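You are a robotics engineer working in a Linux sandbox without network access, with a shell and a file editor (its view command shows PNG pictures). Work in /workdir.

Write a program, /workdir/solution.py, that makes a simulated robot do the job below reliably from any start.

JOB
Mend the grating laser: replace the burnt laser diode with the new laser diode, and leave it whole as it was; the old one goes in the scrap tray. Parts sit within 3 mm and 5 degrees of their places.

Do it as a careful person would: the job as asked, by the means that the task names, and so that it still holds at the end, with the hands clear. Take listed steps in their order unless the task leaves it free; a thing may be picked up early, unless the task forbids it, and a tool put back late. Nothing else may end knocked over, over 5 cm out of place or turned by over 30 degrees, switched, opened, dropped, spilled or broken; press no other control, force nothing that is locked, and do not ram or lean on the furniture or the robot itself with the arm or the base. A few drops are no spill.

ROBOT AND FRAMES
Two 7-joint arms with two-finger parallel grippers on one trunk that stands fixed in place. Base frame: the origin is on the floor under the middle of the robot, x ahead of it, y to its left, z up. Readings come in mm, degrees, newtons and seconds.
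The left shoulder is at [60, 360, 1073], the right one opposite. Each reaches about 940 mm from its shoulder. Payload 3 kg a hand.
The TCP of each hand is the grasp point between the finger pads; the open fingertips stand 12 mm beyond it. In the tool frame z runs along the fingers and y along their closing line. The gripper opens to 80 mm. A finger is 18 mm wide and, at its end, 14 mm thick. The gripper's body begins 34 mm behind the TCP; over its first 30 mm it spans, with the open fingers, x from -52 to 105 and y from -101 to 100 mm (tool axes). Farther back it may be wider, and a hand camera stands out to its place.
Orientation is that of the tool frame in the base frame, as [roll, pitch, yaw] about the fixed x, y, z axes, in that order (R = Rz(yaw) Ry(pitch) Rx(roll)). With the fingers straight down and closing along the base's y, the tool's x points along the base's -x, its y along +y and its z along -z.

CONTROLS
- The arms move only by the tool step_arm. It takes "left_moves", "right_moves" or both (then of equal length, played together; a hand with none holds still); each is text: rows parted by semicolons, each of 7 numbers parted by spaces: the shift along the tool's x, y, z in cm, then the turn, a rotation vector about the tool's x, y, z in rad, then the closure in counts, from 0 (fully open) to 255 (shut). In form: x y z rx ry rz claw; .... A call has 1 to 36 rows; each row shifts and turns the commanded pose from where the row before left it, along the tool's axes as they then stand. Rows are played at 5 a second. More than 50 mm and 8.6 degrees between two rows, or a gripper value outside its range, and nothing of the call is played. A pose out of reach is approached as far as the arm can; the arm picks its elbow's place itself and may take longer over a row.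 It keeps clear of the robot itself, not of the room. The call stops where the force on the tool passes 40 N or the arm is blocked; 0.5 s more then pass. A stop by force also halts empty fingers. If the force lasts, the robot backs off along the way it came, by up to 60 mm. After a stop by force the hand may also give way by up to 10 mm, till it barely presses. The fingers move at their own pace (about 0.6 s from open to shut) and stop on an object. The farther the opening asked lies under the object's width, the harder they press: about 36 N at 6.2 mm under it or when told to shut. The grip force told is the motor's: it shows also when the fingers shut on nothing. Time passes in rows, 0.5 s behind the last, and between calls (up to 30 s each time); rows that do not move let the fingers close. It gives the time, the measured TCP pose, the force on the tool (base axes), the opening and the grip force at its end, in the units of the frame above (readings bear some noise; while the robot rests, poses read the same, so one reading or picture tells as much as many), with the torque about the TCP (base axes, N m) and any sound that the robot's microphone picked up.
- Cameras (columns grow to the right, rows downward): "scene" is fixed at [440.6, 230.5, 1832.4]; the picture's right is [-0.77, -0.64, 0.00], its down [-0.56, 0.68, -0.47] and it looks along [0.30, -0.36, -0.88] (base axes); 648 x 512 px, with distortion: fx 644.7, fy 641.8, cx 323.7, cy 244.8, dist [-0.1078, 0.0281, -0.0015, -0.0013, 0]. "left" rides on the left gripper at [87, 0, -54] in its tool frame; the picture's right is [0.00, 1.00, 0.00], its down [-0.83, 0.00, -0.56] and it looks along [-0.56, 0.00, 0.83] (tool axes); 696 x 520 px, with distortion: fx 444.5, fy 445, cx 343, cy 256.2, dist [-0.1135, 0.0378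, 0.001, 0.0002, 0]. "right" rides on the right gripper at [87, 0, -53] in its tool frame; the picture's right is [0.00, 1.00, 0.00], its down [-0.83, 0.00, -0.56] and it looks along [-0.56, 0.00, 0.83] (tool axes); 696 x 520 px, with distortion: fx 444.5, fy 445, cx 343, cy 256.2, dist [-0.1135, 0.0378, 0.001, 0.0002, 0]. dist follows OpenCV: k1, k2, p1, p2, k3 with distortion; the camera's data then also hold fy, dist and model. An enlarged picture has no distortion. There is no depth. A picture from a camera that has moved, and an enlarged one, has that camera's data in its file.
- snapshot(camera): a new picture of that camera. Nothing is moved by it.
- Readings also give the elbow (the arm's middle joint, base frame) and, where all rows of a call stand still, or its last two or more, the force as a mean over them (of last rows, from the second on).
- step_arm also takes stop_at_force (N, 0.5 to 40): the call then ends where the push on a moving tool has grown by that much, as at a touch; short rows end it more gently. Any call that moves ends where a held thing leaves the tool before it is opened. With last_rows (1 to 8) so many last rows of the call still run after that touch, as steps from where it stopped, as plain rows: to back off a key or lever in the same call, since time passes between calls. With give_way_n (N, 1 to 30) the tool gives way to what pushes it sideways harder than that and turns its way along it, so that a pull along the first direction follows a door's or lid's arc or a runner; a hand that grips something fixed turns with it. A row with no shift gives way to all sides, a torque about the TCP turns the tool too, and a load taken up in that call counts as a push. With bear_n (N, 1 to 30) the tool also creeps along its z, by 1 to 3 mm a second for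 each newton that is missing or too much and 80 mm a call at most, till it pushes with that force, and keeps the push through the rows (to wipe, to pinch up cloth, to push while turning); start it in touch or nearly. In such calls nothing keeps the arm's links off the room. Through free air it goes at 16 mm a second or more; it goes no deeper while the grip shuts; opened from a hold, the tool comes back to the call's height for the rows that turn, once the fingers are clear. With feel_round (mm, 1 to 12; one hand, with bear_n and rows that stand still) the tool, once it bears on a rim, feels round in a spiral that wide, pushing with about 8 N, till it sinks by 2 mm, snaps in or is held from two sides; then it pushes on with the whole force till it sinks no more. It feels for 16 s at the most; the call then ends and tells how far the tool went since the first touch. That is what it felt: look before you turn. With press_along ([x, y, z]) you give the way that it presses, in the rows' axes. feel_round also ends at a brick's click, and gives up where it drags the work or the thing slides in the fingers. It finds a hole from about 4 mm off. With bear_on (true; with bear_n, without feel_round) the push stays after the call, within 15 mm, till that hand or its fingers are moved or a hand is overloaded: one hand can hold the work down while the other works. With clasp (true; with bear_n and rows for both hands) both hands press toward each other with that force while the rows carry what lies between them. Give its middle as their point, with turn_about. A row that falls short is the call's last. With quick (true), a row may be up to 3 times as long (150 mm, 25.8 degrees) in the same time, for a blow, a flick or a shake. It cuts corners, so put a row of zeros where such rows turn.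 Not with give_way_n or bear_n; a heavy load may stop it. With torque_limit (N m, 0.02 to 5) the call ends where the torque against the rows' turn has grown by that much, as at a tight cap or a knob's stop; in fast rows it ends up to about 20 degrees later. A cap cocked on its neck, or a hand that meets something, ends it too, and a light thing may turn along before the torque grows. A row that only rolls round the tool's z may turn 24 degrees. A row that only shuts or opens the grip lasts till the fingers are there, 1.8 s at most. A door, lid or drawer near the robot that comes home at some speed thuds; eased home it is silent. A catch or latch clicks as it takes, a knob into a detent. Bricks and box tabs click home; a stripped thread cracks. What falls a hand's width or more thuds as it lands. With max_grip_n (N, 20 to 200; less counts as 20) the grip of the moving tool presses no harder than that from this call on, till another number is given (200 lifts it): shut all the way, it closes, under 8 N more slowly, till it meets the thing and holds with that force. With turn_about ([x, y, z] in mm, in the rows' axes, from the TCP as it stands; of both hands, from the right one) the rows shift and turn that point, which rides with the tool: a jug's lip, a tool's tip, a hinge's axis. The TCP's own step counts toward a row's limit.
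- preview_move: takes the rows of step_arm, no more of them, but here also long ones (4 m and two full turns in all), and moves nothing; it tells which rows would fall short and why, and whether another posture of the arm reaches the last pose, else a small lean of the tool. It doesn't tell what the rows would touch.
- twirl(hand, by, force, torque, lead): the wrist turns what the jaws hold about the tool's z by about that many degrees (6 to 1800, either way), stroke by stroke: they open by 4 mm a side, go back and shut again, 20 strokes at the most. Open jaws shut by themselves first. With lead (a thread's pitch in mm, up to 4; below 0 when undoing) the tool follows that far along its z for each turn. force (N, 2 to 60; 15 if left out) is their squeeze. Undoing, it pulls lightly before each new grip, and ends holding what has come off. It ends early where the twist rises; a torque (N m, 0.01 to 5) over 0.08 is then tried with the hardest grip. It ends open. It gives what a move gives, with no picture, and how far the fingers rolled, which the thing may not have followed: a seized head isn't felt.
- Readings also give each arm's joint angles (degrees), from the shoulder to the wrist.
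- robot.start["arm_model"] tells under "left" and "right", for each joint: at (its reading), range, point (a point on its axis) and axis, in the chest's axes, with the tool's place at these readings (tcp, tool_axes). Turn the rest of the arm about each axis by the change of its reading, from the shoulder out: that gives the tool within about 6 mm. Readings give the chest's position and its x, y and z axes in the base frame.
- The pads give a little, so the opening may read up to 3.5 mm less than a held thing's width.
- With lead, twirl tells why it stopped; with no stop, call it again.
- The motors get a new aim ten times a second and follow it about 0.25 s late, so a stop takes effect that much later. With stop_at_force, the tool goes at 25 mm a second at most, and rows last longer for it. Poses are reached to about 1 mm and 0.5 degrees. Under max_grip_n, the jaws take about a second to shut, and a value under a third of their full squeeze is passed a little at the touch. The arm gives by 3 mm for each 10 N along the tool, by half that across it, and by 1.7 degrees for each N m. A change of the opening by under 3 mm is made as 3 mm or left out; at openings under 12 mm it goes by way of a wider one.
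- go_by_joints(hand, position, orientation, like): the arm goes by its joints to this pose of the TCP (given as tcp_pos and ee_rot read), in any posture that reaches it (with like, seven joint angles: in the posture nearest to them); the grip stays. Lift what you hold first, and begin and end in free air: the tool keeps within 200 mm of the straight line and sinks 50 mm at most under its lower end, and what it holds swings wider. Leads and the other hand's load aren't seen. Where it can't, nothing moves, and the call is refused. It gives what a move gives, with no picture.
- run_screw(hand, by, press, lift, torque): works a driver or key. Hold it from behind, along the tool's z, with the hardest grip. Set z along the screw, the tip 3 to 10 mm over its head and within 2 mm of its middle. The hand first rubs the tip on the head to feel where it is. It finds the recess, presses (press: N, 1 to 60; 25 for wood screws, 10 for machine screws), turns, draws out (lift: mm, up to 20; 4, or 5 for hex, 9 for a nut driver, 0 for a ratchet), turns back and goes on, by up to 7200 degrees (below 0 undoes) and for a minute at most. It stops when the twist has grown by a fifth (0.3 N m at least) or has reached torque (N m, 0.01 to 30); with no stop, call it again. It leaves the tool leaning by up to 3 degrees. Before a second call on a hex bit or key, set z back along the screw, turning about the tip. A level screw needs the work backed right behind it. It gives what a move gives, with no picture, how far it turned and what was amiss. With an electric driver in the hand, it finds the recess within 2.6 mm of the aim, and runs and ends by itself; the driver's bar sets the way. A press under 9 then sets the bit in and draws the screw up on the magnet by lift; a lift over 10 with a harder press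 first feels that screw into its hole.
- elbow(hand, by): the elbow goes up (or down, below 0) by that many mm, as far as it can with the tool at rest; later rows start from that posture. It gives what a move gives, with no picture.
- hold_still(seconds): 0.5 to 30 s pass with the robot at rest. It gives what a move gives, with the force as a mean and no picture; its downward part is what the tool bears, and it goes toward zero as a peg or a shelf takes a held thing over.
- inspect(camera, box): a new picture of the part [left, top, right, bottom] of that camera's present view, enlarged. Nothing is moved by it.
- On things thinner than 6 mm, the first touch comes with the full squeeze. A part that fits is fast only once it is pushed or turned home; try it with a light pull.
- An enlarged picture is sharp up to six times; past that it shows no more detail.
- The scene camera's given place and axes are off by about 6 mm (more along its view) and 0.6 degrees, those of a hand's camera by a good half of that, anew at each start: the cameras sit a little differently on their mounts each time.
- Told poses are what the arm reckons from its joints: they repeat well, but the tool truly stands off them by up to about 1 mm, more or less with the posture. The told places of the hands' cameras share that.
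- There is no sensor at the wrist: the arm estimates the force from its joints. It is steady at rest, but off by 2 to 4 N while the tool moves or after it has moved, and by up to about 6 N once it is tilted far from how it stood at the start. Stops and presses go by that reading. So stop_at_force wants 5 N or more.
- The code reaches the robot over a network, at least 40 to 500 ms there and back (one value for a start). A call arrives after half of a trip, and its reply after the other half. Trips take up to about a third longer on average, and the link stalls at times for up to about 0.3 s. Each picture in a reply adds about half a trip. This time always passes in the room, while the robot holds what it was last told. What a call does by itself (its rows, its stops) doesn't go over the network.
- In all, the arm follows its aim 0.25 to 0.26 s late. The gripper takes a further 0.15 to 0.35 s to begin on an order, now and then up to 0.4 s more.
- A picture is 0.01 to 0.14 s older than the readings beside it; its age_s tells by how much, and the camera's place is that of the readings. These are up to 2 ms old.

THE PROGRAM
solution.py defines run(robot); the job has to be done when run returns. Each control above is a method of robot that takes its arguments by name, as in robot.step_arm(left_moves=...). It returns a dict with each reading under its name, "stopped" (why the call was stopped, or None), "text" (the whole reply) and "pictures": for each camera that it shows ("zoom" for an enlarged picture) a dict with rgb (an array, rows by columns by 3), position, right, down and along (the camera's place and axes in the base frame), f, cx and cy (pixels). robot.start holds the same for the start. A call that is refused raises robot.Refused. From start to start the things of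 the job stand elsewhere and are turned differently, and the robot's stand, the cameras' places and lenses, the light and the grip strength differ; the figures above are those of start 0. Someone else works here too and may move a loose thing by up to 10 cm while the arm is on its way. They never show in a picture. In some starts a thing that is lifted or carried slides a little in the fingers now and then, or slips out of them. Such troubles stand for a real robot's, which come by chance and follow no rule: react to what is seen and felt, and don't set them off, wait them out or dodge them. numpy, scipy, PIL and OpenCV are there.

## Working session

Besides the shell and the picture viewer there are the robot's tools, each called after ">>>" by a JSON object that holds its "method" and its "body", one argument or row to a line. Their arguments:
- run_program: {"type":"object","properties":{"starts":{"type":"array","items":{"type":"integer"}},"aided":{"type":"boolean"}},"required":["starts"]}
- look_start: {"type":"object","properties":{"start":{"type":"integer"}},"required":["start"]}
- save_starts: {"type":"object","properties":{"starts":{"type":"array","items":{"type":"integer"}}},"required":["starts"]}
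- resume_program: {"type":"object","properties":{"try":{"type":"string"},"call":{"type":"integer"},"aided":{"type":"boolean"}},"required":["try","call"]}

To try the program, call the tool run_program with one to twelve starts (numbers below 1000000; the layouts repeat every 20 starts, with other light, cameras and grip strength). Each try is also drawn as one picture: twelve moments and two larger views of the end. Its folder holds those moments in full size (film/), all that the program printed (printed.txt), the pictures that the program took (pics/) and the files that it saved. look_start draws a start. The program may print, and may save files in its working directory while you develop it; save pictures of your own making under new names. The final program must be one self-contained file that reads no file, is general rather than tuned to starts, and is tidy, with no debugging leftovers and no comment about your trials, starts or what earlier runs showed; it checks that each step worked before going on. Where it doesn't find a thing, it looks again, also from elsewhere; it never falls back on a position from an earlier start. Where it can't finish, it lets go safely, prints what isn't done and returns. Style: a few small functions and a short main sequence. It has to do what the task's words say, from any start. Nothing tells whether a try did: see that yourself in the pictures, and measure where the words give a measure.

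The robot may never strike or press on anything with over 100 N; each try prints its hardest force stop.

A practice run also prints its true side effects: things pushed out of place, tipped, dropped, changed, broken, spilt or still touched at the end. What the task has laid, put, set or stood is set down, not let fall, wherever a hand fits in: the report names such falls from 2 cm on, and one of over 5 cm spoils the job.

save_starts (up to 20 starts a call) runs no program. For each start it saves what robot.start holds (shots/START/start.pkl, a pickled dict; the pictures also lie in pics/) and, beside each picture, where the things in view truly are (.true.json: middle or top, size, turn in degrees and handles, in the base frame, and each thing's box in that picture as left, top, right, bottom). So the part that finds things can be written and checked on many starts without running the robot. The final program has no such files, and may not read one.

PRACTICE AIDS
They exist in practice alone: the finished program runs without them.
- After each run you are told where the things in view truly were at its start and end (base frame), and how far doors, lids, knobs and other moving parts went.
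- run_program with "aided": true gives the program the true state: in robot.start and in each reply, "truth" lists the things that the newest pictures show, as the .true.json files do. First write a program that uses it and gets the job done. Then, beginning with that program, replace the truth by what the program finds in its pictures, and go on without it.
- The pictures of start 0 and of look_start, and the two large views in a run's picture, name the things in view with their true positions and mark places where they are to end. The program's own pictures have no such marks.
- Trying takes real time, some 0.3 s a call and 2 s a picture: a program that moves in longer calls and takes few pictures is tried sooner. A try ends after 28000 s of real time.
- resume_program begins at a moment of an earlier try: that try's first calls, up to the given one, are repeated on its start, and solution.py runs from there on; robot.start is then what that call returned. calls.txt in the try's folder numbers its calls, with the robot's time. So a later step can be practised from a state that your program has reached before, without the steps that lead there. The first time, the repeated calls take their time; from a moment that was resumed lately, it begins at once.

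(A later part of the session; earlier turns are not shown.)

```bash
cd /workdir && cat src/a_*.py src/b_*.py
```

```text
"""Mend the grating laser: hood off, burnt diode into the scrap tray, new diode in, hood on.

Lengths are mm and angles degrees. A pose is a 4 x 4 matrix. A station is a hand's pose as
[x, y, z, yaw, lean, tilt]: all angles zero is fingers down with the camera towards the robot,
and a positive lean lowers the camera.
"""
import copy
import re
from contextlib import suppress
from itertools import product

import cv2
import numpy as np
from numpy.linalg import inv, norm
from scipy.spatial.distance import cdist
from scipy.spatial.transform import Rotation


class Trouble(Exception):
    """A step did not work out."""


# ---------------------------------------------------------------- geometry

def pose(place=(0, 0, 0), yaw=0, pitch=0, roll=0):
    T = np.eye(4)
    T[:3, :3] = Rotation.from_euler('ZYX', [yaw, pitch, roll], degrees=True).as_matrix()
    T[:3, 3] = place
    return T


def apply(T, points):
    return np.asarray(points, float) @ T[:3, :3].T + T[:3, 3]


def nudge(T, motion):
    """T shifted along, and turned on the spot about, the base's x, y and z."""
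    N = pose(T[:3, 3] + motion[:3], *motion[:2:-1])
    N[:3, :3] = N[:3, :3] @ T[:3, :3]
    return N


def turned(T, yaw):
    return nudge(T, np.array([0, 0, 0, 0, 0, yaw]))


def heading(T):
    return np.degrees(np.arctan2(T[1, 0], T[0, 0]))


def upright(T, within=26):
    return T[2, 2] > np.cos(np.radians(within))


def on_end(T):
    return upright(T) or upright(-T)


def level(T):
    """The pose in which a thing comes to rest: on one end if it nearly is, else on its side."""
    if on_end(T):
        return pose(T[:3, 3], heading(T), roll=180 * upright(-T))
    return pose(T[:3, 3], np.degrees(np.arctan2(T[1, 2], T[0, 2])), 90)


def near(A, B, distance, angle=180):
    return all(np.less_equal(apart(A, B), (distance, angle)))


def apart(A, B):
    """Distance and angle between two poses."""
    return norm(A[:3, 3] - B[:3, 3]), np.degrees(Rotation.from_matrix((inv(A) @ B)[:3, :3]).magnitude())


def tool(station):
    return pose(station[:3], station[3], -station[4], station[5]) @ np.diag([-1, 1, -1, 1])


def raised(station, by):
    return station + np.array([0, 0, by, 0, 0, 0])


def between(a, b, step=25):
    """Stations from a (left out) to b, a row apart."""
    return np.linspace(a, b, int(max(norm((b - a)[:3]) / step, norm((b - a)[3:]) / 6)) + 2)[1:]


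def grid(*axes):
    return np.stack(np.meshgrid(*axes, indexing='ij'), -1).reshape(-1, len(axes)).astype(float)


def prism(x, y, z, cut=0.):
    """Corners of a box whose upright edges are chamfered."""
    inset = np.array([cut, -cut])
    return np.vstack([grid(x + inset, y, z), grid(x, y + inset, z)])


def lathe(*rings):
    """Points of a round body, from (radius, z) pairs."""
    angle = np.arange(32) * np.pi / 16
    return np.vstack([np.stack([r * np.cos(angle), r * np.sin(angle), 0 * angle + z], 1) for r, z in rings])


def shell(boxes, step=5):
    """Points on the faces of boxes, each given as its x, y and z ranges."""
    points = [grid(*[np.linspace(a, b, int((b - a) / step) + 2) for a, b in box]) for box in boxes]
    return np.vstack([p[(p[:, :, None] == box).any((1, 2))] for p, box in zip(points, boxes)])


def gap(T, boxes, points):
    """Least distance from boxes at pose T to points; negative where a point is inside."""
    local, low, high = T[:3, :3].T @ points.T - (T[:3, 3] @ T[:3, :3])[:, None], boxes[..., :1], boxes[..., 1:]
    local = local.compress(((local > low.min(0) - 15) & (local < high.max(0) + 15)).all(0), axis=1)
    out = np.maximum(low - local, local - high)
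    return (norm(np.maximum(out, 0), axis=1) + np.minimum(out.max(1), 0)).min(initial=15)


def lowest(T, boxes):
    return T[2, 3] + (boxes * T[2, :3, None]).min(2).sum(1).min()


# ---------------------------------------------------------------- pictures

# Ranges of log(red / green), log(blue / green) and log brightness, relative to the bare bench.
COLOURS = {
    'teal': ((-9, -.3), (-.3, .4), (-9, 9)),
    'blue': ((-9, -.15), (.45, 9), (-9, 9)),
    'red': ((.55, 9), (-.15, 9), (-9, 9)),
    'copper': ((.33, 9), (-9, -.2), (-9, 9)),
    'brass': ((.1, .5), (-9, -.35), (-9, 9)),
    'black': ((-.3, .35), (-.4, .4), (-9, -.45)),
    'slate': ((-.2, .03), (.02, .4), (-9, -.2)),
}


class Picture:
    """An undistorted picture with its camera."""

    def __init__(self, data, white=None, offset=(0, 0, 0)):
        self.K = np.array([[data['f'], 0, data['cx']], [0, data.get('fy', data['f']), data['cy']], [0, 0, 1]])
        self.axes = np.array([data['right'], data['down'], data['along']])
        self.place = data['position'] + np.dot(offset, self.axes)
        self.lens = np.array(data.get('dist', [0] * 5), float)
        self.rgb = cv2.undistort(data['rgb'], self.K, self.lens).astype(np.float32)
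        self.size = np.array(self.rgb.shape[1::-1])
        log = np.log(cv2.GaussianBlur(self.rgb, (0, 0), .8) + 6)
        self.tone = np.stack([log[..., 0] - log[..., 1], log[..., 2] - log[..., 1], log.mean(2)], -1)
        self.white = np.median(self.tone, (0, 1)) if white is None else white
        self.masks = {}

    def within(self, T):
        """The same picture with its camera told in the frame T."""
        pic = copy.copy(self)
        pic.place, pic.axes = apply(inv(T), self.place), self.axes @ T[:3, :3]
        return pic

    def project(self, points):
        v = (points - self.place) @ self.axes.T @ self.K.T
        return v[..., :2] / np.maximum(v[..., 2:], 1)

    def scale(self, point):
        return self.K[0, 0] / norm(point - self.place)

    def mask(self, colour):
        if colour not in self.masks:
            low, high = np.transpose(COLOURS[colour]) + self.white
            self.masks[colour] = ((self.tone > low) & (self.tone < high)).all(2).astype(np.float32)
        return self.masks[colour]

    def roughness(self):
        """An image that is high at edges and in dark places."""
        smooth = cv2.GaussianBlur(self.tone, (0, 0), 1.5)
        edges = norm(cv2.morphologyEx(smooth, cv2.MORPH_GRADIENT, np.ones((3, 3))), axis=2)
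        return edges + np.maximum(self.white[2] - smooth[..., 2] - .25, 0)

    def at(self, image, points, outside=0):
        """The image's values where the points show."""
        uv = np.round(self.project(points)).astype(int)
        seen = np.clip(uv, 0, self.size - 1)
        return np.where((seen == uv).all(-1), image[seen[..., 1], seen[..., 0]], outside)


def sample(image, uv):
    return cv2.remap(image, uv.astype(np.float32), None, cv2.INTER_LINEAR, borderMode=cv2.BORDER_REPLICATE)


def outline(pic, model, T):
    """Yield colour, model points and outward normals along the silhouette of each convex part.
    It is left out where it runs into a part of the same colour, unless it is that of a flat top."""
    pixels = [pic.project(apply(T, points)).astype(np.float32) for _, points in model]
    hulls = [cv2.convexHull(uv, returnPoints=False)[:, 0] for uv in pixels]
    for i, (colour, points) in enumerate(model):
        ring = np.append(hulls[i], hulls[i][0])
        step = np.diff(pixels[i][ring], axis=0)
        length = np.append(0, norm(step, axis=1).cumsum())
        at = np.linspace(0, length[-1], int(np.clip(length[-1] / 3, 8, 200)), endpoint=False) + .1
        edge = np.clip(np.searchsorted(length, at) - 1, 0, len(step) - 1)
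        own = np.stack([np.interp(at, length, c) for c in points[ring].T], 1)
        normal = step[edge][:, ::-1] * [1, -1] / np.maximum(np.diff(length)[edge, None], 1e-6)
        uv = pic.project(apply(T, own))
        keep = ((uv > 4) & (uv < pic.size - 5)).all(1)
        for j, (other, _) in enumerate(model):
            if j != i and other == colour and np.ptp(points[:, 2]):
                keep &= [cv2.pointPolygonTest(pixels[j][hulls[j]], tuple(q), False) < 0 for q in uv + 3 * normal]
        if keep.any():
            yield colour, own[keep], normal[keep]


def match(pic, model, T, reach):
    """Seek each outline point's edge within `reach` pixels. Give rows of model point, pixel and
    normal, and the number of points tried."""
    rows, count = [np.zeros((0, 7))], 0
    offsets = np.arange(-reach - 4, reach + 5)
    for colour, own, normal in outline(pic, model, T):
        lines = pic.project(apply(T, own))[:, None] + offsets[:, None] * normal[:, None]
        rgb, mask = sample(pic.rgb, lines), sample(pic.mask(colour), lines)
        slope = norm(rgb[:, 2:] - rgb[:, :-2], axis=2)
        (inner, outer), sides = [(v[:, 1:-7] + v[:, 2:-6], v[:, 7:-1] + v[:, 8:]) for v in (mask, rgb)]
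        least = 6 + .1 * rgb[:, 4:-4].mean(2)
        sharp, contrast = slope[:, 3:-3] > least, norm(sides[0] - sides[1], axis=2) > 3 * least
        worth = np.where((inner - outer > .8) & contrast, 1, .2 * (sharp & (inner > 1)))
        score = worth * slope[:, 3:-3] / (1 + np.abs(offsets[4:-4]) / reach)
        best = score.argmax(1)
        weight = np.take_along_axis(slope, best[:, None] + np.arange(1, 6), 1) ** 2 + 1e-6
        pixel = lines[np.arange(len(own)), best + 4] + normal * (weight @ np.arange(-2, 3) / weight.sum(1))[:, None]
        rows.append(np.hstack([own, pixel, normal])[score.max(1) > 0])
        behind_tray = (sample(pic.mask('red'), lines).mean(1) > .9) & (colour != 'red')
        count += len(own) * (1 - min(behind_tray.mean(), .3))
    return np.vstack(rows), count


def fit(pic, model, seed, play, reach=5.):
    """Fit a model's outline to the picture; `play` is the seed's doubt along and about x, y and z.
    Give the share of the outline that lies on edges, and the pose."""
    def misses(q):
        uv = pic.project(apply(nudge(seed, q * play), rows[:, :3]))
        return ((uv - rows[:, 3:5]) * rows[:, 5:]).sum(1) / scale

    scale, q = pic.scale(seed[:3, 3]), np.zeros(6)
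    for mm in np.geomspace(reach, .4, 8):
        rows, count = match(pic, model, nudge(seed, q * play), int(mm * scale + 3))
        if len(rows) < 12:
            return 0, seed
        for _ in range(2):
            miss = misses(q)
            slope = np.array([misses(q + d) - miss for d in 1e-3 * np.eye(6)]) / 1e-3
            weight = (.04 + .3 / scale) ** -2 / len(rows) / (1 + (miss / (mm / 1.5 + .5 / scale)) ** 2) ** 2
            q = q - np.linalg.solve(slope * weight @ slope.T + np.eye(6), slope * weight @ miss + q)
    return np.sum(np.abs(misses(q)) < .25 + 1 / scale) / max(count, 40), nudge(seed, q * play)


def fits(pic, model, seeds, play, reach):
    """The fits from several seeds, the best first."""
    return sorted((fit(pic, model, seed, play, reach) for seed in seeds), key=lambda f: -f[0])


def likeness(pic, model, T, shifts):
    """For each shift of T, how well the model's colours fill its outline and stop at it."""
    score = 0
    for colour, points in model:
        centre, sides = points.mean(0), np.diag(np.ptp(points, axis=0) / 2)[:2]
        spokes = np.vstack([points[::1 + len(points) // 20] - centre] + 2 * [sides, -sides])
        for size, weight in ((.5, .5), (.85, 1), (1.3, -1)):
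            score += weight * pic.at(pic.mask(colour), apply(T, centre + size * spokes) + shifts[:, None]).mean(1)
    return score


def guesses(pic, model, rest, span, count):
    """The likeliest poses of a model that lies like `rest`, but shifted within `span` and turned anyhow."""
    colour, points = model[0]
    size, middle = np.ptp(points, axis=0), apply(rest, points.mean(0))
    cells = middle + grid(*[np.arange(-s, s, size.min() / 8) for s in span], [0])
    cells = cells[pic.at(cv2.blur(pic.mask(colour), (5, 5)), cells) > .5]
    cells = cells[::1 + len(cells) // 3000]
    yaws = np.arange(0, 360, 12)
    starts = [pose(yaw=yaw) @ pose(-middle) @ rest for yaw in yaws]
    scores = np.array([likeness(pic, model, T, cells) for T in starts])
    for _ in range(count):
        if scores.max(initial=0) < .5:
            return
        turn, cell = np.unravel_index(scores.argmax(), scores.shape)
        yield from (turned(pose(cells[cell]) @ starts[turn], yaw) for yaw in (0, -18, 18))
        scores[np.ix_((yaws - yaws[turn] + 30) % 180 < 60, norm(cells - cells[cell], axis=1) < .6 * size.max())] = 0


# ---------------------------------------------------------------- things

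class Thing:
    """`model` is its coloured convex parts, `boxes` its bulk, `rests` the poses in which it may lie
    relative to the bench top, `tumbles` those after a fall, `play` the doubt of a pose, `proof` the
    share of its outline that has to be seen where it is expected and elsewhere, and `rises` the
    heights by which a fit may come out too low."""

    def __init__(self, name, model, boxes, rests=(np.eye(4),), tumbles=(), play=(8, 8, 2, 0, 0, 10), proof=(.36, .5), rises=()):
        self.name, self.model, self.rests, self.tumbles, self.proof = name, model, rests, tumbles, proof
        self.play, self.boxes, self.rises = np.array(play), np.array(boxes, float), rises
        self.points = shell(self.boxes)
        self.pose, self.fallen = None, False

    def bulk(self):
        return apply(self.pose, self.points)

    def proof_at(self, T):
        if self.fallen:
            return self.proof[1] - .05
        return self.proof[self.pose is None or not near(T, self.pose, 15)]

    def variants(self, T):
        """Poses for which T may have been mistaken: a little aside, higher or, of a diode, end for end."""
        poses = [T] + [T @ pose((0, 0, z)) for z in self.rises if upright(T)]
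        poses += [T @ pose((0, 0, z), roll=180) for z in (0, -10) if self.name.endswith('diode') and not on_end(T)]
        return [pose(shift) @ S for S in poses for shift in grid((0, -6, 6), (0, -6, 6), [0])]


PLATE = 30  # heights above the bench
LEDGE = 24
TRAY_FLOOR = 4
COVER = pose((0, 0, LEDGE))  # the closed hood in the laser's frame
SOCKET = pose((-30, 0, 58.7))  # a seated diode in the laser's frame
LYING = pose((0, 0, 8), 0, 90)  # a diode on the bench, its pin towards -x
TIPPED = pose((0, 0, 13.5), 0, 123)  # the same with its pin raised
INVERTED = pose((0, 0, 12.5), 0, 180)  # the same on its head


def make_diode(name, colour):
    body, pin = lathe((8, -12.5), (8, 11.1), (7, 12.4)), lathe((4.5, -12.5), (4.5, -21.6), (3.5, -22.6))
    tumbles = [pose((0, 0, z), 0, pitch) @ LYING for z, pitch in product((8, 38), (-25, 0, 25))]
    tumbles += [pose((0, 0, z)) @ INVERTED for z in (0, PLATE)]
    return Thing(name, [('brass', pin), (colour, body)], [[(-8, 8), (-8, 8), (-22.5, 12.5)]],
                 [pose((0, 0, z)) @ LYING for z in (0, PLATE)], tumbles, (5, 5, 2, 2, 2, 10), (.39, .61), (5, 10))


def make_hood():
    handle = np.vstack([prism((-25.5, 25.5), (-6.8, 6.8), (57, 75.5), 1.5), prism((-24, 24), (-5.3, 5.3), (77,))])
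    body, top = prism((-63.2, 63.2), (-39.2, 39.2), (0, 56.3), .4), prism((-63, 63), (-39, 39), (56.4,), .4)
    tumbles = [pose((0, 0, 20), 0, pitch, roll) for pitch, roll in product((0, 18), (0, -25, 25))] + [pose((0, 0, 39), roll=90)]
    return Thing('hood', [('teal', body), ('teal', top), ('black', handle)],
                 [[(-64, 64), (-40, 40), (0, 57)], [(-26, 26), (-7, 7), (57, 77)]],
                 [pose((0, 0, z)) for z in (0, LEDGE)], tumbles, (8, 8, 5, 4, 4, 10))


def make_laser():
    block = [('copper', prism((-44, -16), (-14, 14), z, 2)) for z in ((30, 46), (46,))]
    barrel = lathe((5.4, -16), (5.4, -9))[:, ::-1] + (0, 0, 37.2)
    mount = pose((35.7, 5.2, 0), 45)
    grating = apply(mount, prism((-5.9, 5.9), (-10.9, 10.9), (30, 50)))
    laser = Thing('laser', block + [('black', barrel), ('black', grating)],
                  [[(-66, 66), (-42, 42), (0, 24)], [(-60, 60), (-36, 36), (24, 30)], [(-44, -16), (-14, 14), (30, 46)],
                   [(-16, -9), (-6, 6), (30, 43)], [(-56, -48), (24, 32), (30, 34)], [(48, 56), (-32, -24), (30, 34)]],
                  rises=[3])
    laser.points = np.vstack([laser.points, apply(mount, shell([[(-6, 6), (-11, 11), (30, 50)], [(6, 16), (2, 9), (34, 46)]]))])
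    return laser


def make_tray():
    return Thing('scrap tray', [('red', prism((-45, 45), (-35, 35), (1, 21), 5))],
                 [[(x - 2, x + 2), (-35, 35), (0, 22)] for x in (-43, 43)] +
                 [[(-45, 45), (y - 2, y + 2), (0, 22)] for y in (-33, 33)])


def make_holder():
    return Thing('diode holder', [('slate', prism((-19, 19), (-36, 36), z, 2)) for z in ((0, 18), (18,))],
                 [[(-19, 19), (-36, 36), (0, 18)]])
```

```bash
cd /workdir && cat src/c_*.py src/d_*.py
```

```text
# ---------------------------------------------------------------- arms

PAD = np.array([(10.4, -1.5, 8.6), (10.4, 9.2, 8.6), (10.4, 9.3, -5.4), (-7, -.15, -6.5), (-7, 8.2, -6.5),
                (-4.3, -1.2, 7), (-.3, -1.6, 8.6)])  # a finger pad's outline, y from its gripping face
HAND = np.array([[(-21, 21), (-102, 102), (-105, -34)], [(-26, 26), (-85, 85), (-105, -50)], [(-32, 32), (-55, 55), (-105, -50)],
                 [(-53, -19), (-17, 17), (-82, -44)], [(73, 97), (-14, 14), (-82, -48)],
                 [(25, 110), (-14, 14), (-100, -63)], [(-52, 46), (-82, 82), (-147, -105)],
                 [(-48, 48), (-48, 48), (-260, -147)]], float)
HAND_SHELL = shell(HAND, 10)
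REACH = 716  # from the shoulder to the wrist


def fingers(opening):
    return np.array([[(-9, 9), sorted((s * opening / 2, s * (opening / 2 + thick))), z]
                     for s in (-1, 1) for thick, z in ((15, (-6, 12)), (21, (-18, -6)), (27, (-34, -18)))], float)


def hand_points(T, opening):
    return apply(T, np.vstack([HAND_SHELL, shell(fingers(opening))]))


def on_tips(station, opening):
    """The tool's pose when the fingertips, not the TCP, are at the station's height."""
    return tool(raised(station, station[2] - lowest(tool(station), fingers(opening))))


class Arm:
    def __init__(self, robot, side):
        self.robot, self.side, self.sign = robot, side, 1 if side == 'left' else -1
        self.shoulder = np.add(robot.start['chest position'], robot.start['arm_model'][side]['point'][0])
        self.load = self.grip = self.white = None  # grip: the load's pose in the tool frame
        self.opening, self.offset, self.snapped = 80, np.zeros(3), False
        self.read(robot.start)
        self.posture = self.joints

    def read(self, reply):
        self.T = pose(reply[self.side + '_tcp_pos'], *reply[self.side + '_ee_rot'][::-1])
        self.station, self.width = self.station_of(self.T), reply[self.side + '_grip_width']
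        self.joints, self.force = list(reply[self.side + '_joint angles']), norm(reply[self.side + '_force'])
        self.snapped |= bool(re.search('heard:.*snap', reply.get('text', '')))

    def station_of(self, T):
        yaw, lean, tilt = np.degrees(np.arctan2([-T[1, 0], -T[2, 0], T[2, 1]], [-T[0, 0], np.hypot(*T[:2, 0]), -T[2, 2]]))
        middle = -72 * self.sign  # of the wrist's range
        return np.array([*T[:3, 3], (yaw - middle + 180) % 360 - 180 + middle, lean, tilt])

    def wrist(self, T):
        towards = apply(inv(T), self.shoulder)[:2]
        return apply(T, [*(88 * towards / norm(towards)), -207])

    def slack(self, station):
        """How far the station lies inside the arm's reach and its wrist's range."""
        span = max(norm(self.wrist(tool(raised(station, z))) - self.shoulder) for z in (0, 50))
        out = station[:2] - self.shoulder[:2]
        twist = self.sign * (np.degrees(np.arctan2(out[1], out[0])) - station[3])
        outwards = station[4] * np.cos(np.radians(twist))
        return min(REACH - span, span - 360 - 2 * outwards, (twist + 115) / 1.5, (195 - twist) / 1.5)

    def over(self, station):
        return near(self.T, tool(raised(station, 60)), 16, 20)

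    def within_reach(self, station):
        while norm(self.wrist(tool(station)) - self.shoulder) > REACH:
            station = station + np.append(self.shoulder - station[:3], [0, 0, 0]) * [.01, .01, 0, 0, 0, 0]
        return station

    def rows(self, stations):
        poses = [self.T] + [tool(s) for s in stations]
        steps = [inv(a) @ b for a, b in zip(poses, poses[1:])]
        return [[*(d[:3, 3] / 10), *Rotation.from_matrix(d[:3, :3]).as_rotvec()] for d in steps]

    def moves(self, rows):
        claw = round(255 * (1 - self.opening / 80))
        return {self.side + '_moves': '; '.join(' '.join(f'{v:.5f}' for v in row) + f' {claw}' for row in rows)}

    def can_follow(self, path):
        rows = self.rows(path[::-1 - len(path) // 36][::-1])
        return re.search('every row is in reach|the other arm', self.robot.preview_move(**self.moves(rows))['text'])

    def play(self, rows, **options):
        for i in range(0, len(rows), 36):
            reply = self.robot.step_arm(**self.moves(rows[i:i + 36]), **options)
            self.read(reply)
            if self.load and self.width < 9:
                self.load.fallen = True
                raise Trouble(f'the {self.unload().name} left the fingers')
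            if reply['stopped']:
                break
        return reply

    def follow(self, path, step=25, **options):
        legs = [between(a, b, step) for a, b in zip([self.station, *path], path)]
        return self.play(self.rows(np.vstack(legs)), **options)

    def move(self, *path, step=25):
        """Go through free air, and settle on the last station."""
        for _ in range(3):
            stopped = self.follow([*path, path[-1], path[-1]], step)['stopped']
            if stopped or near(self.T, tool(path[-1]), 2.5, 1.5):
                break
            path = path[-1:]
        if stopped or not near(self.T, tool(path[-1]), 5, 3):
            raise Trouble(f'the {self.side} hand did not get through: {stopped or "out of reach"}')

    def unwind(self, station):
        """Go by the joints to a station in free air, back into the arm's first posture."""
        T = tool(station)
        angles = Rotation.from_matrix(T[:3, :3]).as_euler('xyz', degrees=True)
        self.read(self.robot.go_by_joints(hand=self.side, position=T[:3, 3].tolist(), orientation=angles.tolist(),
                                          like=self.posture))

    def lift(self, by, step=10):
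        self.move(self.within_reach(raised(self.station, by)), step=step)

    def press(self, force, radius=0, **options):
        """Push straight down, going round a level circle of this radius meanwhile."""
        circle = lathe((radius / 10, 0))[::4] @ self.T[:3, :3]
        rows = np.pad(np.diff(circle, axis=0, prepend=0, append=0), ((0, 0), (0, 3)))
        return self.play(rows, bear_n=force, press_along=list(-self.T[2, :3]), **options)

    def ease_off(self):
        self.press(2)

    def touch(self, station, force=7):
        """Go slowly to the station or until something is met; give the height above the station.
        A stop right at the start may be only the joints' friction."""
        start = self.T
        self.follow([station], 2.5, stop_at_force=force)
        if near(self.T, start, 2):
            self.follow([station], 2.5, stop_at_force=force + 3)
        return self.station[2] - station[2]

    def set_opening(self, opening):
        self.opening = opening
        self.play([[0] * 6])

    def grasp(self):
        """Shut in small steps: at full pace the fingers would flick a light thing against its neighbours."""
        for opening in (*(self.opening - 3.2 * np.arange(1, 4)), 0):
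            self.set_opening(opening)

    def unload(self):
        thing, self.load = self.load, None
        thing.pose = level(self.T @ self.grip)
        return thing

    def release(self):
        """Open a little and rise clear."""
        if self.load:
            self.unload()
        self.set_opening(min(self.width + 9, 80))
        self.lift(45)

    def picture(self):
        return Picture(self.robot.snapshot(camera=self.side)['pictures'][self.side], self.white, self.offset)

    def enlarged(self, pic, points):
        """A picture enlarged to the points, or pic itself where they already fill it."""
        uv = pic.project(points)
        half = max(58, .6 * np.ptp(uv[:, 0]) + 10, .8 * np.ptp(uv[:, 1]) + 14) * np.array([1, .75])
        if half[0] > 270:
            return pic
        middle = (uv.min(0) + uv.max(0)) / 2
        middle -= (middle - pic.K[:2, 2]) * -pic.lens[0] * (norm(middle - pic.K[:2, 2]) / pic.K[0, 0]) ** 2
        middle = np.clip(middle, half, pic.size - half)
        box = [int(v) for v in (*(middle - half), *(middle + half))]
        close = Picture(self.robot.inspect(camera=self.side, box=box)['pictures']['zoom'], pic.white, self.offset)
        points = grid(range(20, close.size[0], 20), range(20, close.size[1], 20), [1]) @ inv(close.K).T @ close.axes
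        points = close.place + 100 * points
        gain = np.median(close.at(close.tone[..., 2], points) - pic.at(pic.tone[..., 2], points))
        close.white = pic.white + (0, 0, gain)
        return close

    def calibrate(self):
        """Learn the bench's colour, and the camera's true place from where it shows the open pads."""
        self.white, self.offset = None, np.zeros(3)
        pic = self.picture()
        self.white, pic = pic.white, pic.within(self.T)
        model = [('black', (PAD + (0, self.width / 2, 0)) * (1, s, 1)) for s in (-1, 1)]
        shifts = grid(*[np.arange(-12, 13, 1.5)] * 3)
        seeds = [pose(shifts[likeness(pic, model, np.eye(4), shifts).argmax()]), *map(pose, grid(*[(-3, 0, 3)] * 3))]
        share, T = fits(pic, model, seeds, np.array([5, 5, 5, 0, 0, 0]), 3)[0]
        note('pads', self.side, f'{share:.2f}', -T[:3, 3]) #D
        if share > .6:
            self.offset = pic.axes @ -T[:3, 3]
        return share > .6

    def measure_grip(self):
        """See how the load sits between the pads, in which it can slide and swivel; small changes are likelier."""
        close = self.enlarged(self.picture(), apply(self.T @ self.grip, self.load.points))
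        seeds = [pose((x, 0, z), 0, swivel) @ self.grip for x, z, swivel in grid((0, -6, 6), (0, 6), range(-32, 33, 8))]
        play = np.array([3, 1, 3, 1, 3, 4 if self.width > 25 else 1])
        share, grip = max(fits(close.within(self.T), self.load.model, seeds, play, 4),
                          key=lambda f: 100 * f[0] - min(sum(apart(f[1] @ inv(self.grip), np.eye(4))), 20))
        note('grip', self.load.name, f'{share:.2f}', show(inv(self.grip) @ grip), shot=(close, self.load, self.T @ grip)) #D
        if share < .3:
            raise Trouble(f'the {self.load.name} is not seen in the hand')
        self.grip = grip


# ---------------------------------------------------------------- the bench: looking and planning

# Stations of the left hand from the bench's centre, 'aside' from its shoulder. The right one's are mirrored.
POSTS = {'lookout': (-210, 230, 330, -42, 8), 'overhead': (-90, 60, 260, -15, 0), 'aside': (450, 180, 110, -30, 0)}
SPAN = (205, 450)  # of the free bench top about its centre; the leaflet with its drawings of the parts lies beyond


def all_round(T, cost=0):
    return [(turned(T, yaw), cost) for yaw in range(0, 360, 12)]


class Bench:
    """What is known of the work, and the two arms."""

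    def __init__(self, robot):
        self.arms = [Arm(robot, 'right'), Arm(robot, 'left')]
        self.hood, self.laser, self.tray, self.holder = make_hood(), make_laser(), make_tray(), make_holder()
        self.burnt, self.new = make_diode('burnt diode', 'black'), make_diode('new diode', 'brass')
        self.things = [self.hood, self.laser, self.tray, self.holder, self.burnt, self.new]
        self.centre = np.array([700., 0, 870])  # where to look first; corrected once the hood is seen
        self.views, self.clutter = [], np.zeros((0, 3))
        self.home = self.seat = None  # where the hand found the hood: in the base frame, and on the laser as watched
        self.watcher, self.tried = self.arms[0], []

    @property
    def height(self):
        return self.centre[2]

    def other(self, arm):
        return self.arms[arm is self.arms[0]]

    def known(self, *skip):
        return [thing for thing in self.things if thing.pose is not None and thing not in skip]

    def post(self, arm, name):
        x, y, z, yaw, lean = POSTS[name]
        origin = arm.shoulder if name == 'aside' else self.centre
        return arm.within_reach(np.array([*(origin + (x, y * arm.sign, z)), yaw * arm.sign, lean, 0]))

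    def at(self, arm, name):
        return near(arm.T, tool(self.post(arm, name)), 6, 3)

    def withdraw(self, arm):
        """Bring a hand to its lookout, with the arm untwisted."""
        lookout = self.post(arm, 'lookout')
        try:
            if not self.at(arm, 'lookout'):
                self.travel(arm, lookout, 80)
        except Trouble:
            if arm.station[2] < self.height + 150:
                raise
        if not self.at(arm, 'lookout') or max(abs(arm.joints[2]), abs(arm.joints[4])) > 30:
            with suppress(arm.robot.Refused):
                arm.unwind(lookout)

    def park(self, looker=None):
        """Withdraw both hands; one that stands aside stays there unless it is to look."""
        for arm in sorted(self.arms, key=lambda a: (self.at(a, 'aside'), -a.station[2])):
            if arm is looker or not self.at(arm, 'aside'):
                self.withdraw(arm)

    def make_way(self, arm):
        """Leave the whole bench to this arm."""
        other = self.other(arm)
        if not self.at(other, 'aside'):
            self.withdraw(other)
            other.move(self.post(other, 'aside'))

    def on_hood(self, thing, T):
        """Whether what looks like the thing at T is only a label on the hood."""
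        return self.hood in self.known(thing) and gap(self.hood.pose, self.hood.boxes, T[None, :3, 3]) < 4

    def look(self, arm, thing, pic=None):
        """Find the thing with this arm's camera from where it is; where it was last is tried first."""
        pic = pic or arm.picture()
        play = thing.play + np.multiply(thing.fallen, (0, 0, 4, 8, 8, 0))

        def around(place, rests, span, count):
            return [T for rest in rests for T in guesses(pic, thing.model, pose([*place, self.height]) @ rest, span, count)]

        def confirmed(seeds):
            seen = []
            for share, T in fits(pic, thing.model, seeds, play, max(4, np.ptp(thing.points) / 12)):
                if share > .25 and len(seen) < 3 and not any(near(T, S, 9, 10) for S in seen):
                    seen.append(T)
                    close = arm.enlarged(pic, apply(T, np.vstack([points for _, points in thing.model])))
                    rough_share = share #D
                    share, T = fits(close, thing.model, thing.variants(T), play, 3)[0]
                    note('look', arm.side, thing.name, f'{rough_share:.2f} {share:.2f}', show(T), shot=(close, thing, T)) #D
                    if share > thing.proof_at(T) and not self.on_hood(thing, T):
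                        if thing is self.hood and thing.pose is not None and T[:3, 0] @ thing.pose[:3, 0] < 0:
                            T = T @ pose(yaw=180)
                        thing.pose = T
                        return True
            note('look', arm.side, thing.name, 'NOT SEEN', shot=(pic, thing, None)) #D
            return False

        seeds = [] if thing.pose is None else thing.variants(thing.pose)
        if thing.fallen:
            seeds += around(thing.pose[:2, 3], thing.tumbles, (80, 80), 2)
            seeds += [] if thing is self.hood else thing.variants(self.laser.pose @ SOCKET)
        return confirmed(seeds) or confirmed(around(self.centre[:2], thing.rests, SPAN, 6))

    def look_round(self, arm, thing):
        """Look at the thing and, in the same picture, at a diode's neighbours."""
        pic = arm.picture()
        found = self.look(arm, thing, pic)
        for other in (self.holder, self.tray, self.laser):
            if found and thing in (self.burnt, self.new) and (other.pose is None or near(other.pose, thing.pose, 90)):
                self.look(arm, other, pic)
        return found

    def search(self, thing, arms=None):
        """Find the thing from the lookouts, else from overhead; give the arm that saw it."""
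        for overhead, arm in product((False, True), arms or self.arms):
            self.park(arm)
            if overhead:
                self.make_way(arm)
                self.travel(arm, self.post(arm, 'overhead'), 80)
            if self.look_round(arm, thing):
                return arm
        raise Trouble(f'the {thing.name} is nowhere to be seen')

    def peer(self, thing):
        """Take a close look at the thing and its neighbours with the nearer hand."""
        arm = self.arms[int(thing.pose[1, 3] > 0)]
        self.make_way(arm)
        self.travel(arm, arm.within_reach(np.array([*thing.pose[:3, 3] + (0, 0, 120), -30 * arm.sign, 0, 0])), 80)
        self.look_round(arm, thing)

    def backdrop(self):
        """Keep-out slope behind the work, where the leaflet leans."""
        foot = 15 + max([self.centre[0] + 100] + [thing.bulk()[:, 0].max() for thing in self.known(self.hood)])
        y, z = grid(np.arange(-500, 500, 12), np.arange(0, 270, 12)).T
        return np.stack([foot + .7 * z, self.centre[1] + y, self.height + z], 1)

    def scenery(self, *skip):
        return np.vstack([self.clutter, self.backdrop()] + [thing.bulk() for thing in self.known(*skip)])

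    def obstacles(self, arm, *skip):
        """Points of everything that this arm's hand must keep clear of."""
        other = self.other(arm)
        return np.vstack([self.scenery(arm.load, *skip), hand_points(other.T, other.width)])

    def room(self, arm, station, opening, points, load=None, grip=None, beneath=0):
        """Least clearance of the hand and its load at a station. The fingers get by with less, and
        what lies more than `beneath` under them or under the load does not count."""
        T, tips = tool(station), fingers(opening)
        wrist = arm.wrist(T)
        rooms = [gap(T, HAND, points), lowest(T, HAND) - self.height,
                 2 * gap(T, tips, points[points[:, 2] > lowest(T, tips) - beneath]) + 1,
                 cdist([wrist], points).min() - 60, wrist[2] - 60 - self.height]
        if load:
            rooms.append(gap(T @ grip, load.boxes, points[points[:, 2] > lowest(T @ grip, load.boxes) - beneath]) + 3)
        return min(rooms)

    def best(self, arm, places, grip, opening, points, load=None):
        """Of places, given as (pose, cost), the easiest for a thing in this grip: (ease, station, pose).
        Ease is the clearance, up to 14 mm, less the cost; a place without clearance never wins."""
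        found = (-99, None, None)
        for T, cost in places:
            station = arm.station_of(T @ inv(grip))
            cost += norm((station - arm.station)[:4]) / 300 + max(0, -arm.sign * station[1] - 60) / 50
            room = min(arm.slack(station) / 2, 14)
            if room > 0 and room - cost > found[0] and abs(station[4]) < 65 and abs(station[5]) < 30:
                seated = near(T, self.laser.pose, 70)
                room = min(room, self.room(arm, station, opening, points, None if seated else load, grip))
                if room > 0 and room - cost > found[0]:
                    found = room - cost, station, T
        return found

    def plan(self, thing, grips, goals, least, aid=None):
        """The easiest way (arm, grip, opening, station) to take a thing so that it can be put on one of the
        goals, or None. Grips are (pose, opening, cost); aid(arm, station) is the ease of the other hand's part."""
        points, takes = self.scenery(thing), []
        facings = {opening: self.facings(thing, opening) for opening in {grip[1] for grip in grips}}
        for arm, (grip, opening, cost) in product(self.arms, grips):
            for place in facings[opening]:
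                ease, station, _ = self.best(arm, [place], grip, opening, points)
                if ease > least:
                    extra = 4 * sum(a is arm and norm(s - station) < 12 for a, s in self.tried) + 2 * (not arm.over(station))
                    takes.append((ease - cost - extra, cost + extra, arm, grip, opening, station))
        top, way, onward = -99, None, {}
        for ease, cost, arm, grip, opening, station in sorted(takes, key=lambda t: -t[0]):
            if ease > top:
                if (arm, id(grip)) not in onward:
                    onward[arm, id(grip)] = self.best(arm, goals, grip, opening, points, thing)[0]
                later = min(onward[arm, id(grip)], aid(arm, station) if aid else 99)
                ease = min(ease, later - cost)
                if later > least and ease > top and arm.can_follow(self.route(arm, raised(station, 50), 80) + [station]):
                    top, way = ease, (arm, grip, opening, station)
        if way: note('way', thing.name, way[0].side, f'{top:.1f}', way[3], way[2], len(takes)) #D
        return way

    def facings(self, thing, opening):
        """Poses as which a thing may be taken: a lying diode lines up as the fingers close."""
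        if thing is self.hood:
            return [(thing.pose, 0)]
        if on_end(thing.pose):
            return all_round(level(thing.pose))
        return [(turned(thing.pose, yaw), abs(yaw) / 5) for yaw in np.array([0, -1, 1]) * (15 if opening < 30 else 8)]

    def route(self, arm, goal, opening):
        """The lowest clear way to a station: up, across and down."""
        points = self.obstacles(arm)
        for rise in range(0, 241, 15):
            top = min(arm.station[2], goal[2]) + rise
            ends = [raised(s, max(top - s[2], 0)) for s in (arm.station, goal)]
            path = [arm.within_reach(s) for s in (ends[0], *between(*ends))]
            if all(lowest(tool(s), fingers(opening)) > self.height + 15 and
                   self.room(arm, s, opening, points, arm.load, arm.grip, 15) > 14 and
                   (not arm.load or lowest(tool(s) @ arm.grip, arm.load.boxes) > self.height + 15) for s in path):
                break
        return path + [goal]

    def travel(self, arm, goal, opening=None):
        path = self.route(arm, goal, opening or arm.width)
        if opening not in (None, arm.opening):
            arm.move(path[0])
            arm.opening = opening
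        arm.move(*path)

    def roughness(self, T, radius):
        """How far from bare the bench looks round T, in the view that shows it best."""
        points = apply(T, grid(*[np.arange(-r, r + 1, 2.5) for r in radius], [0]))
        return min(pic.at(image, points, 9).max() for pic, image in self.views)

    def bare_spots(self, xs, ys, radius, count):
        """The barest places of a grid, as (pose, cost)."""
        spots = [pose((x, y, self.height)) for x, y in grid(xs, ys)]
        costs = 40 * np.array([self.roughness(T, radius) for T in spots])
        return [(spots[i], costs[i] - costs.min()) for i in costs.argsort()[:count]]
```

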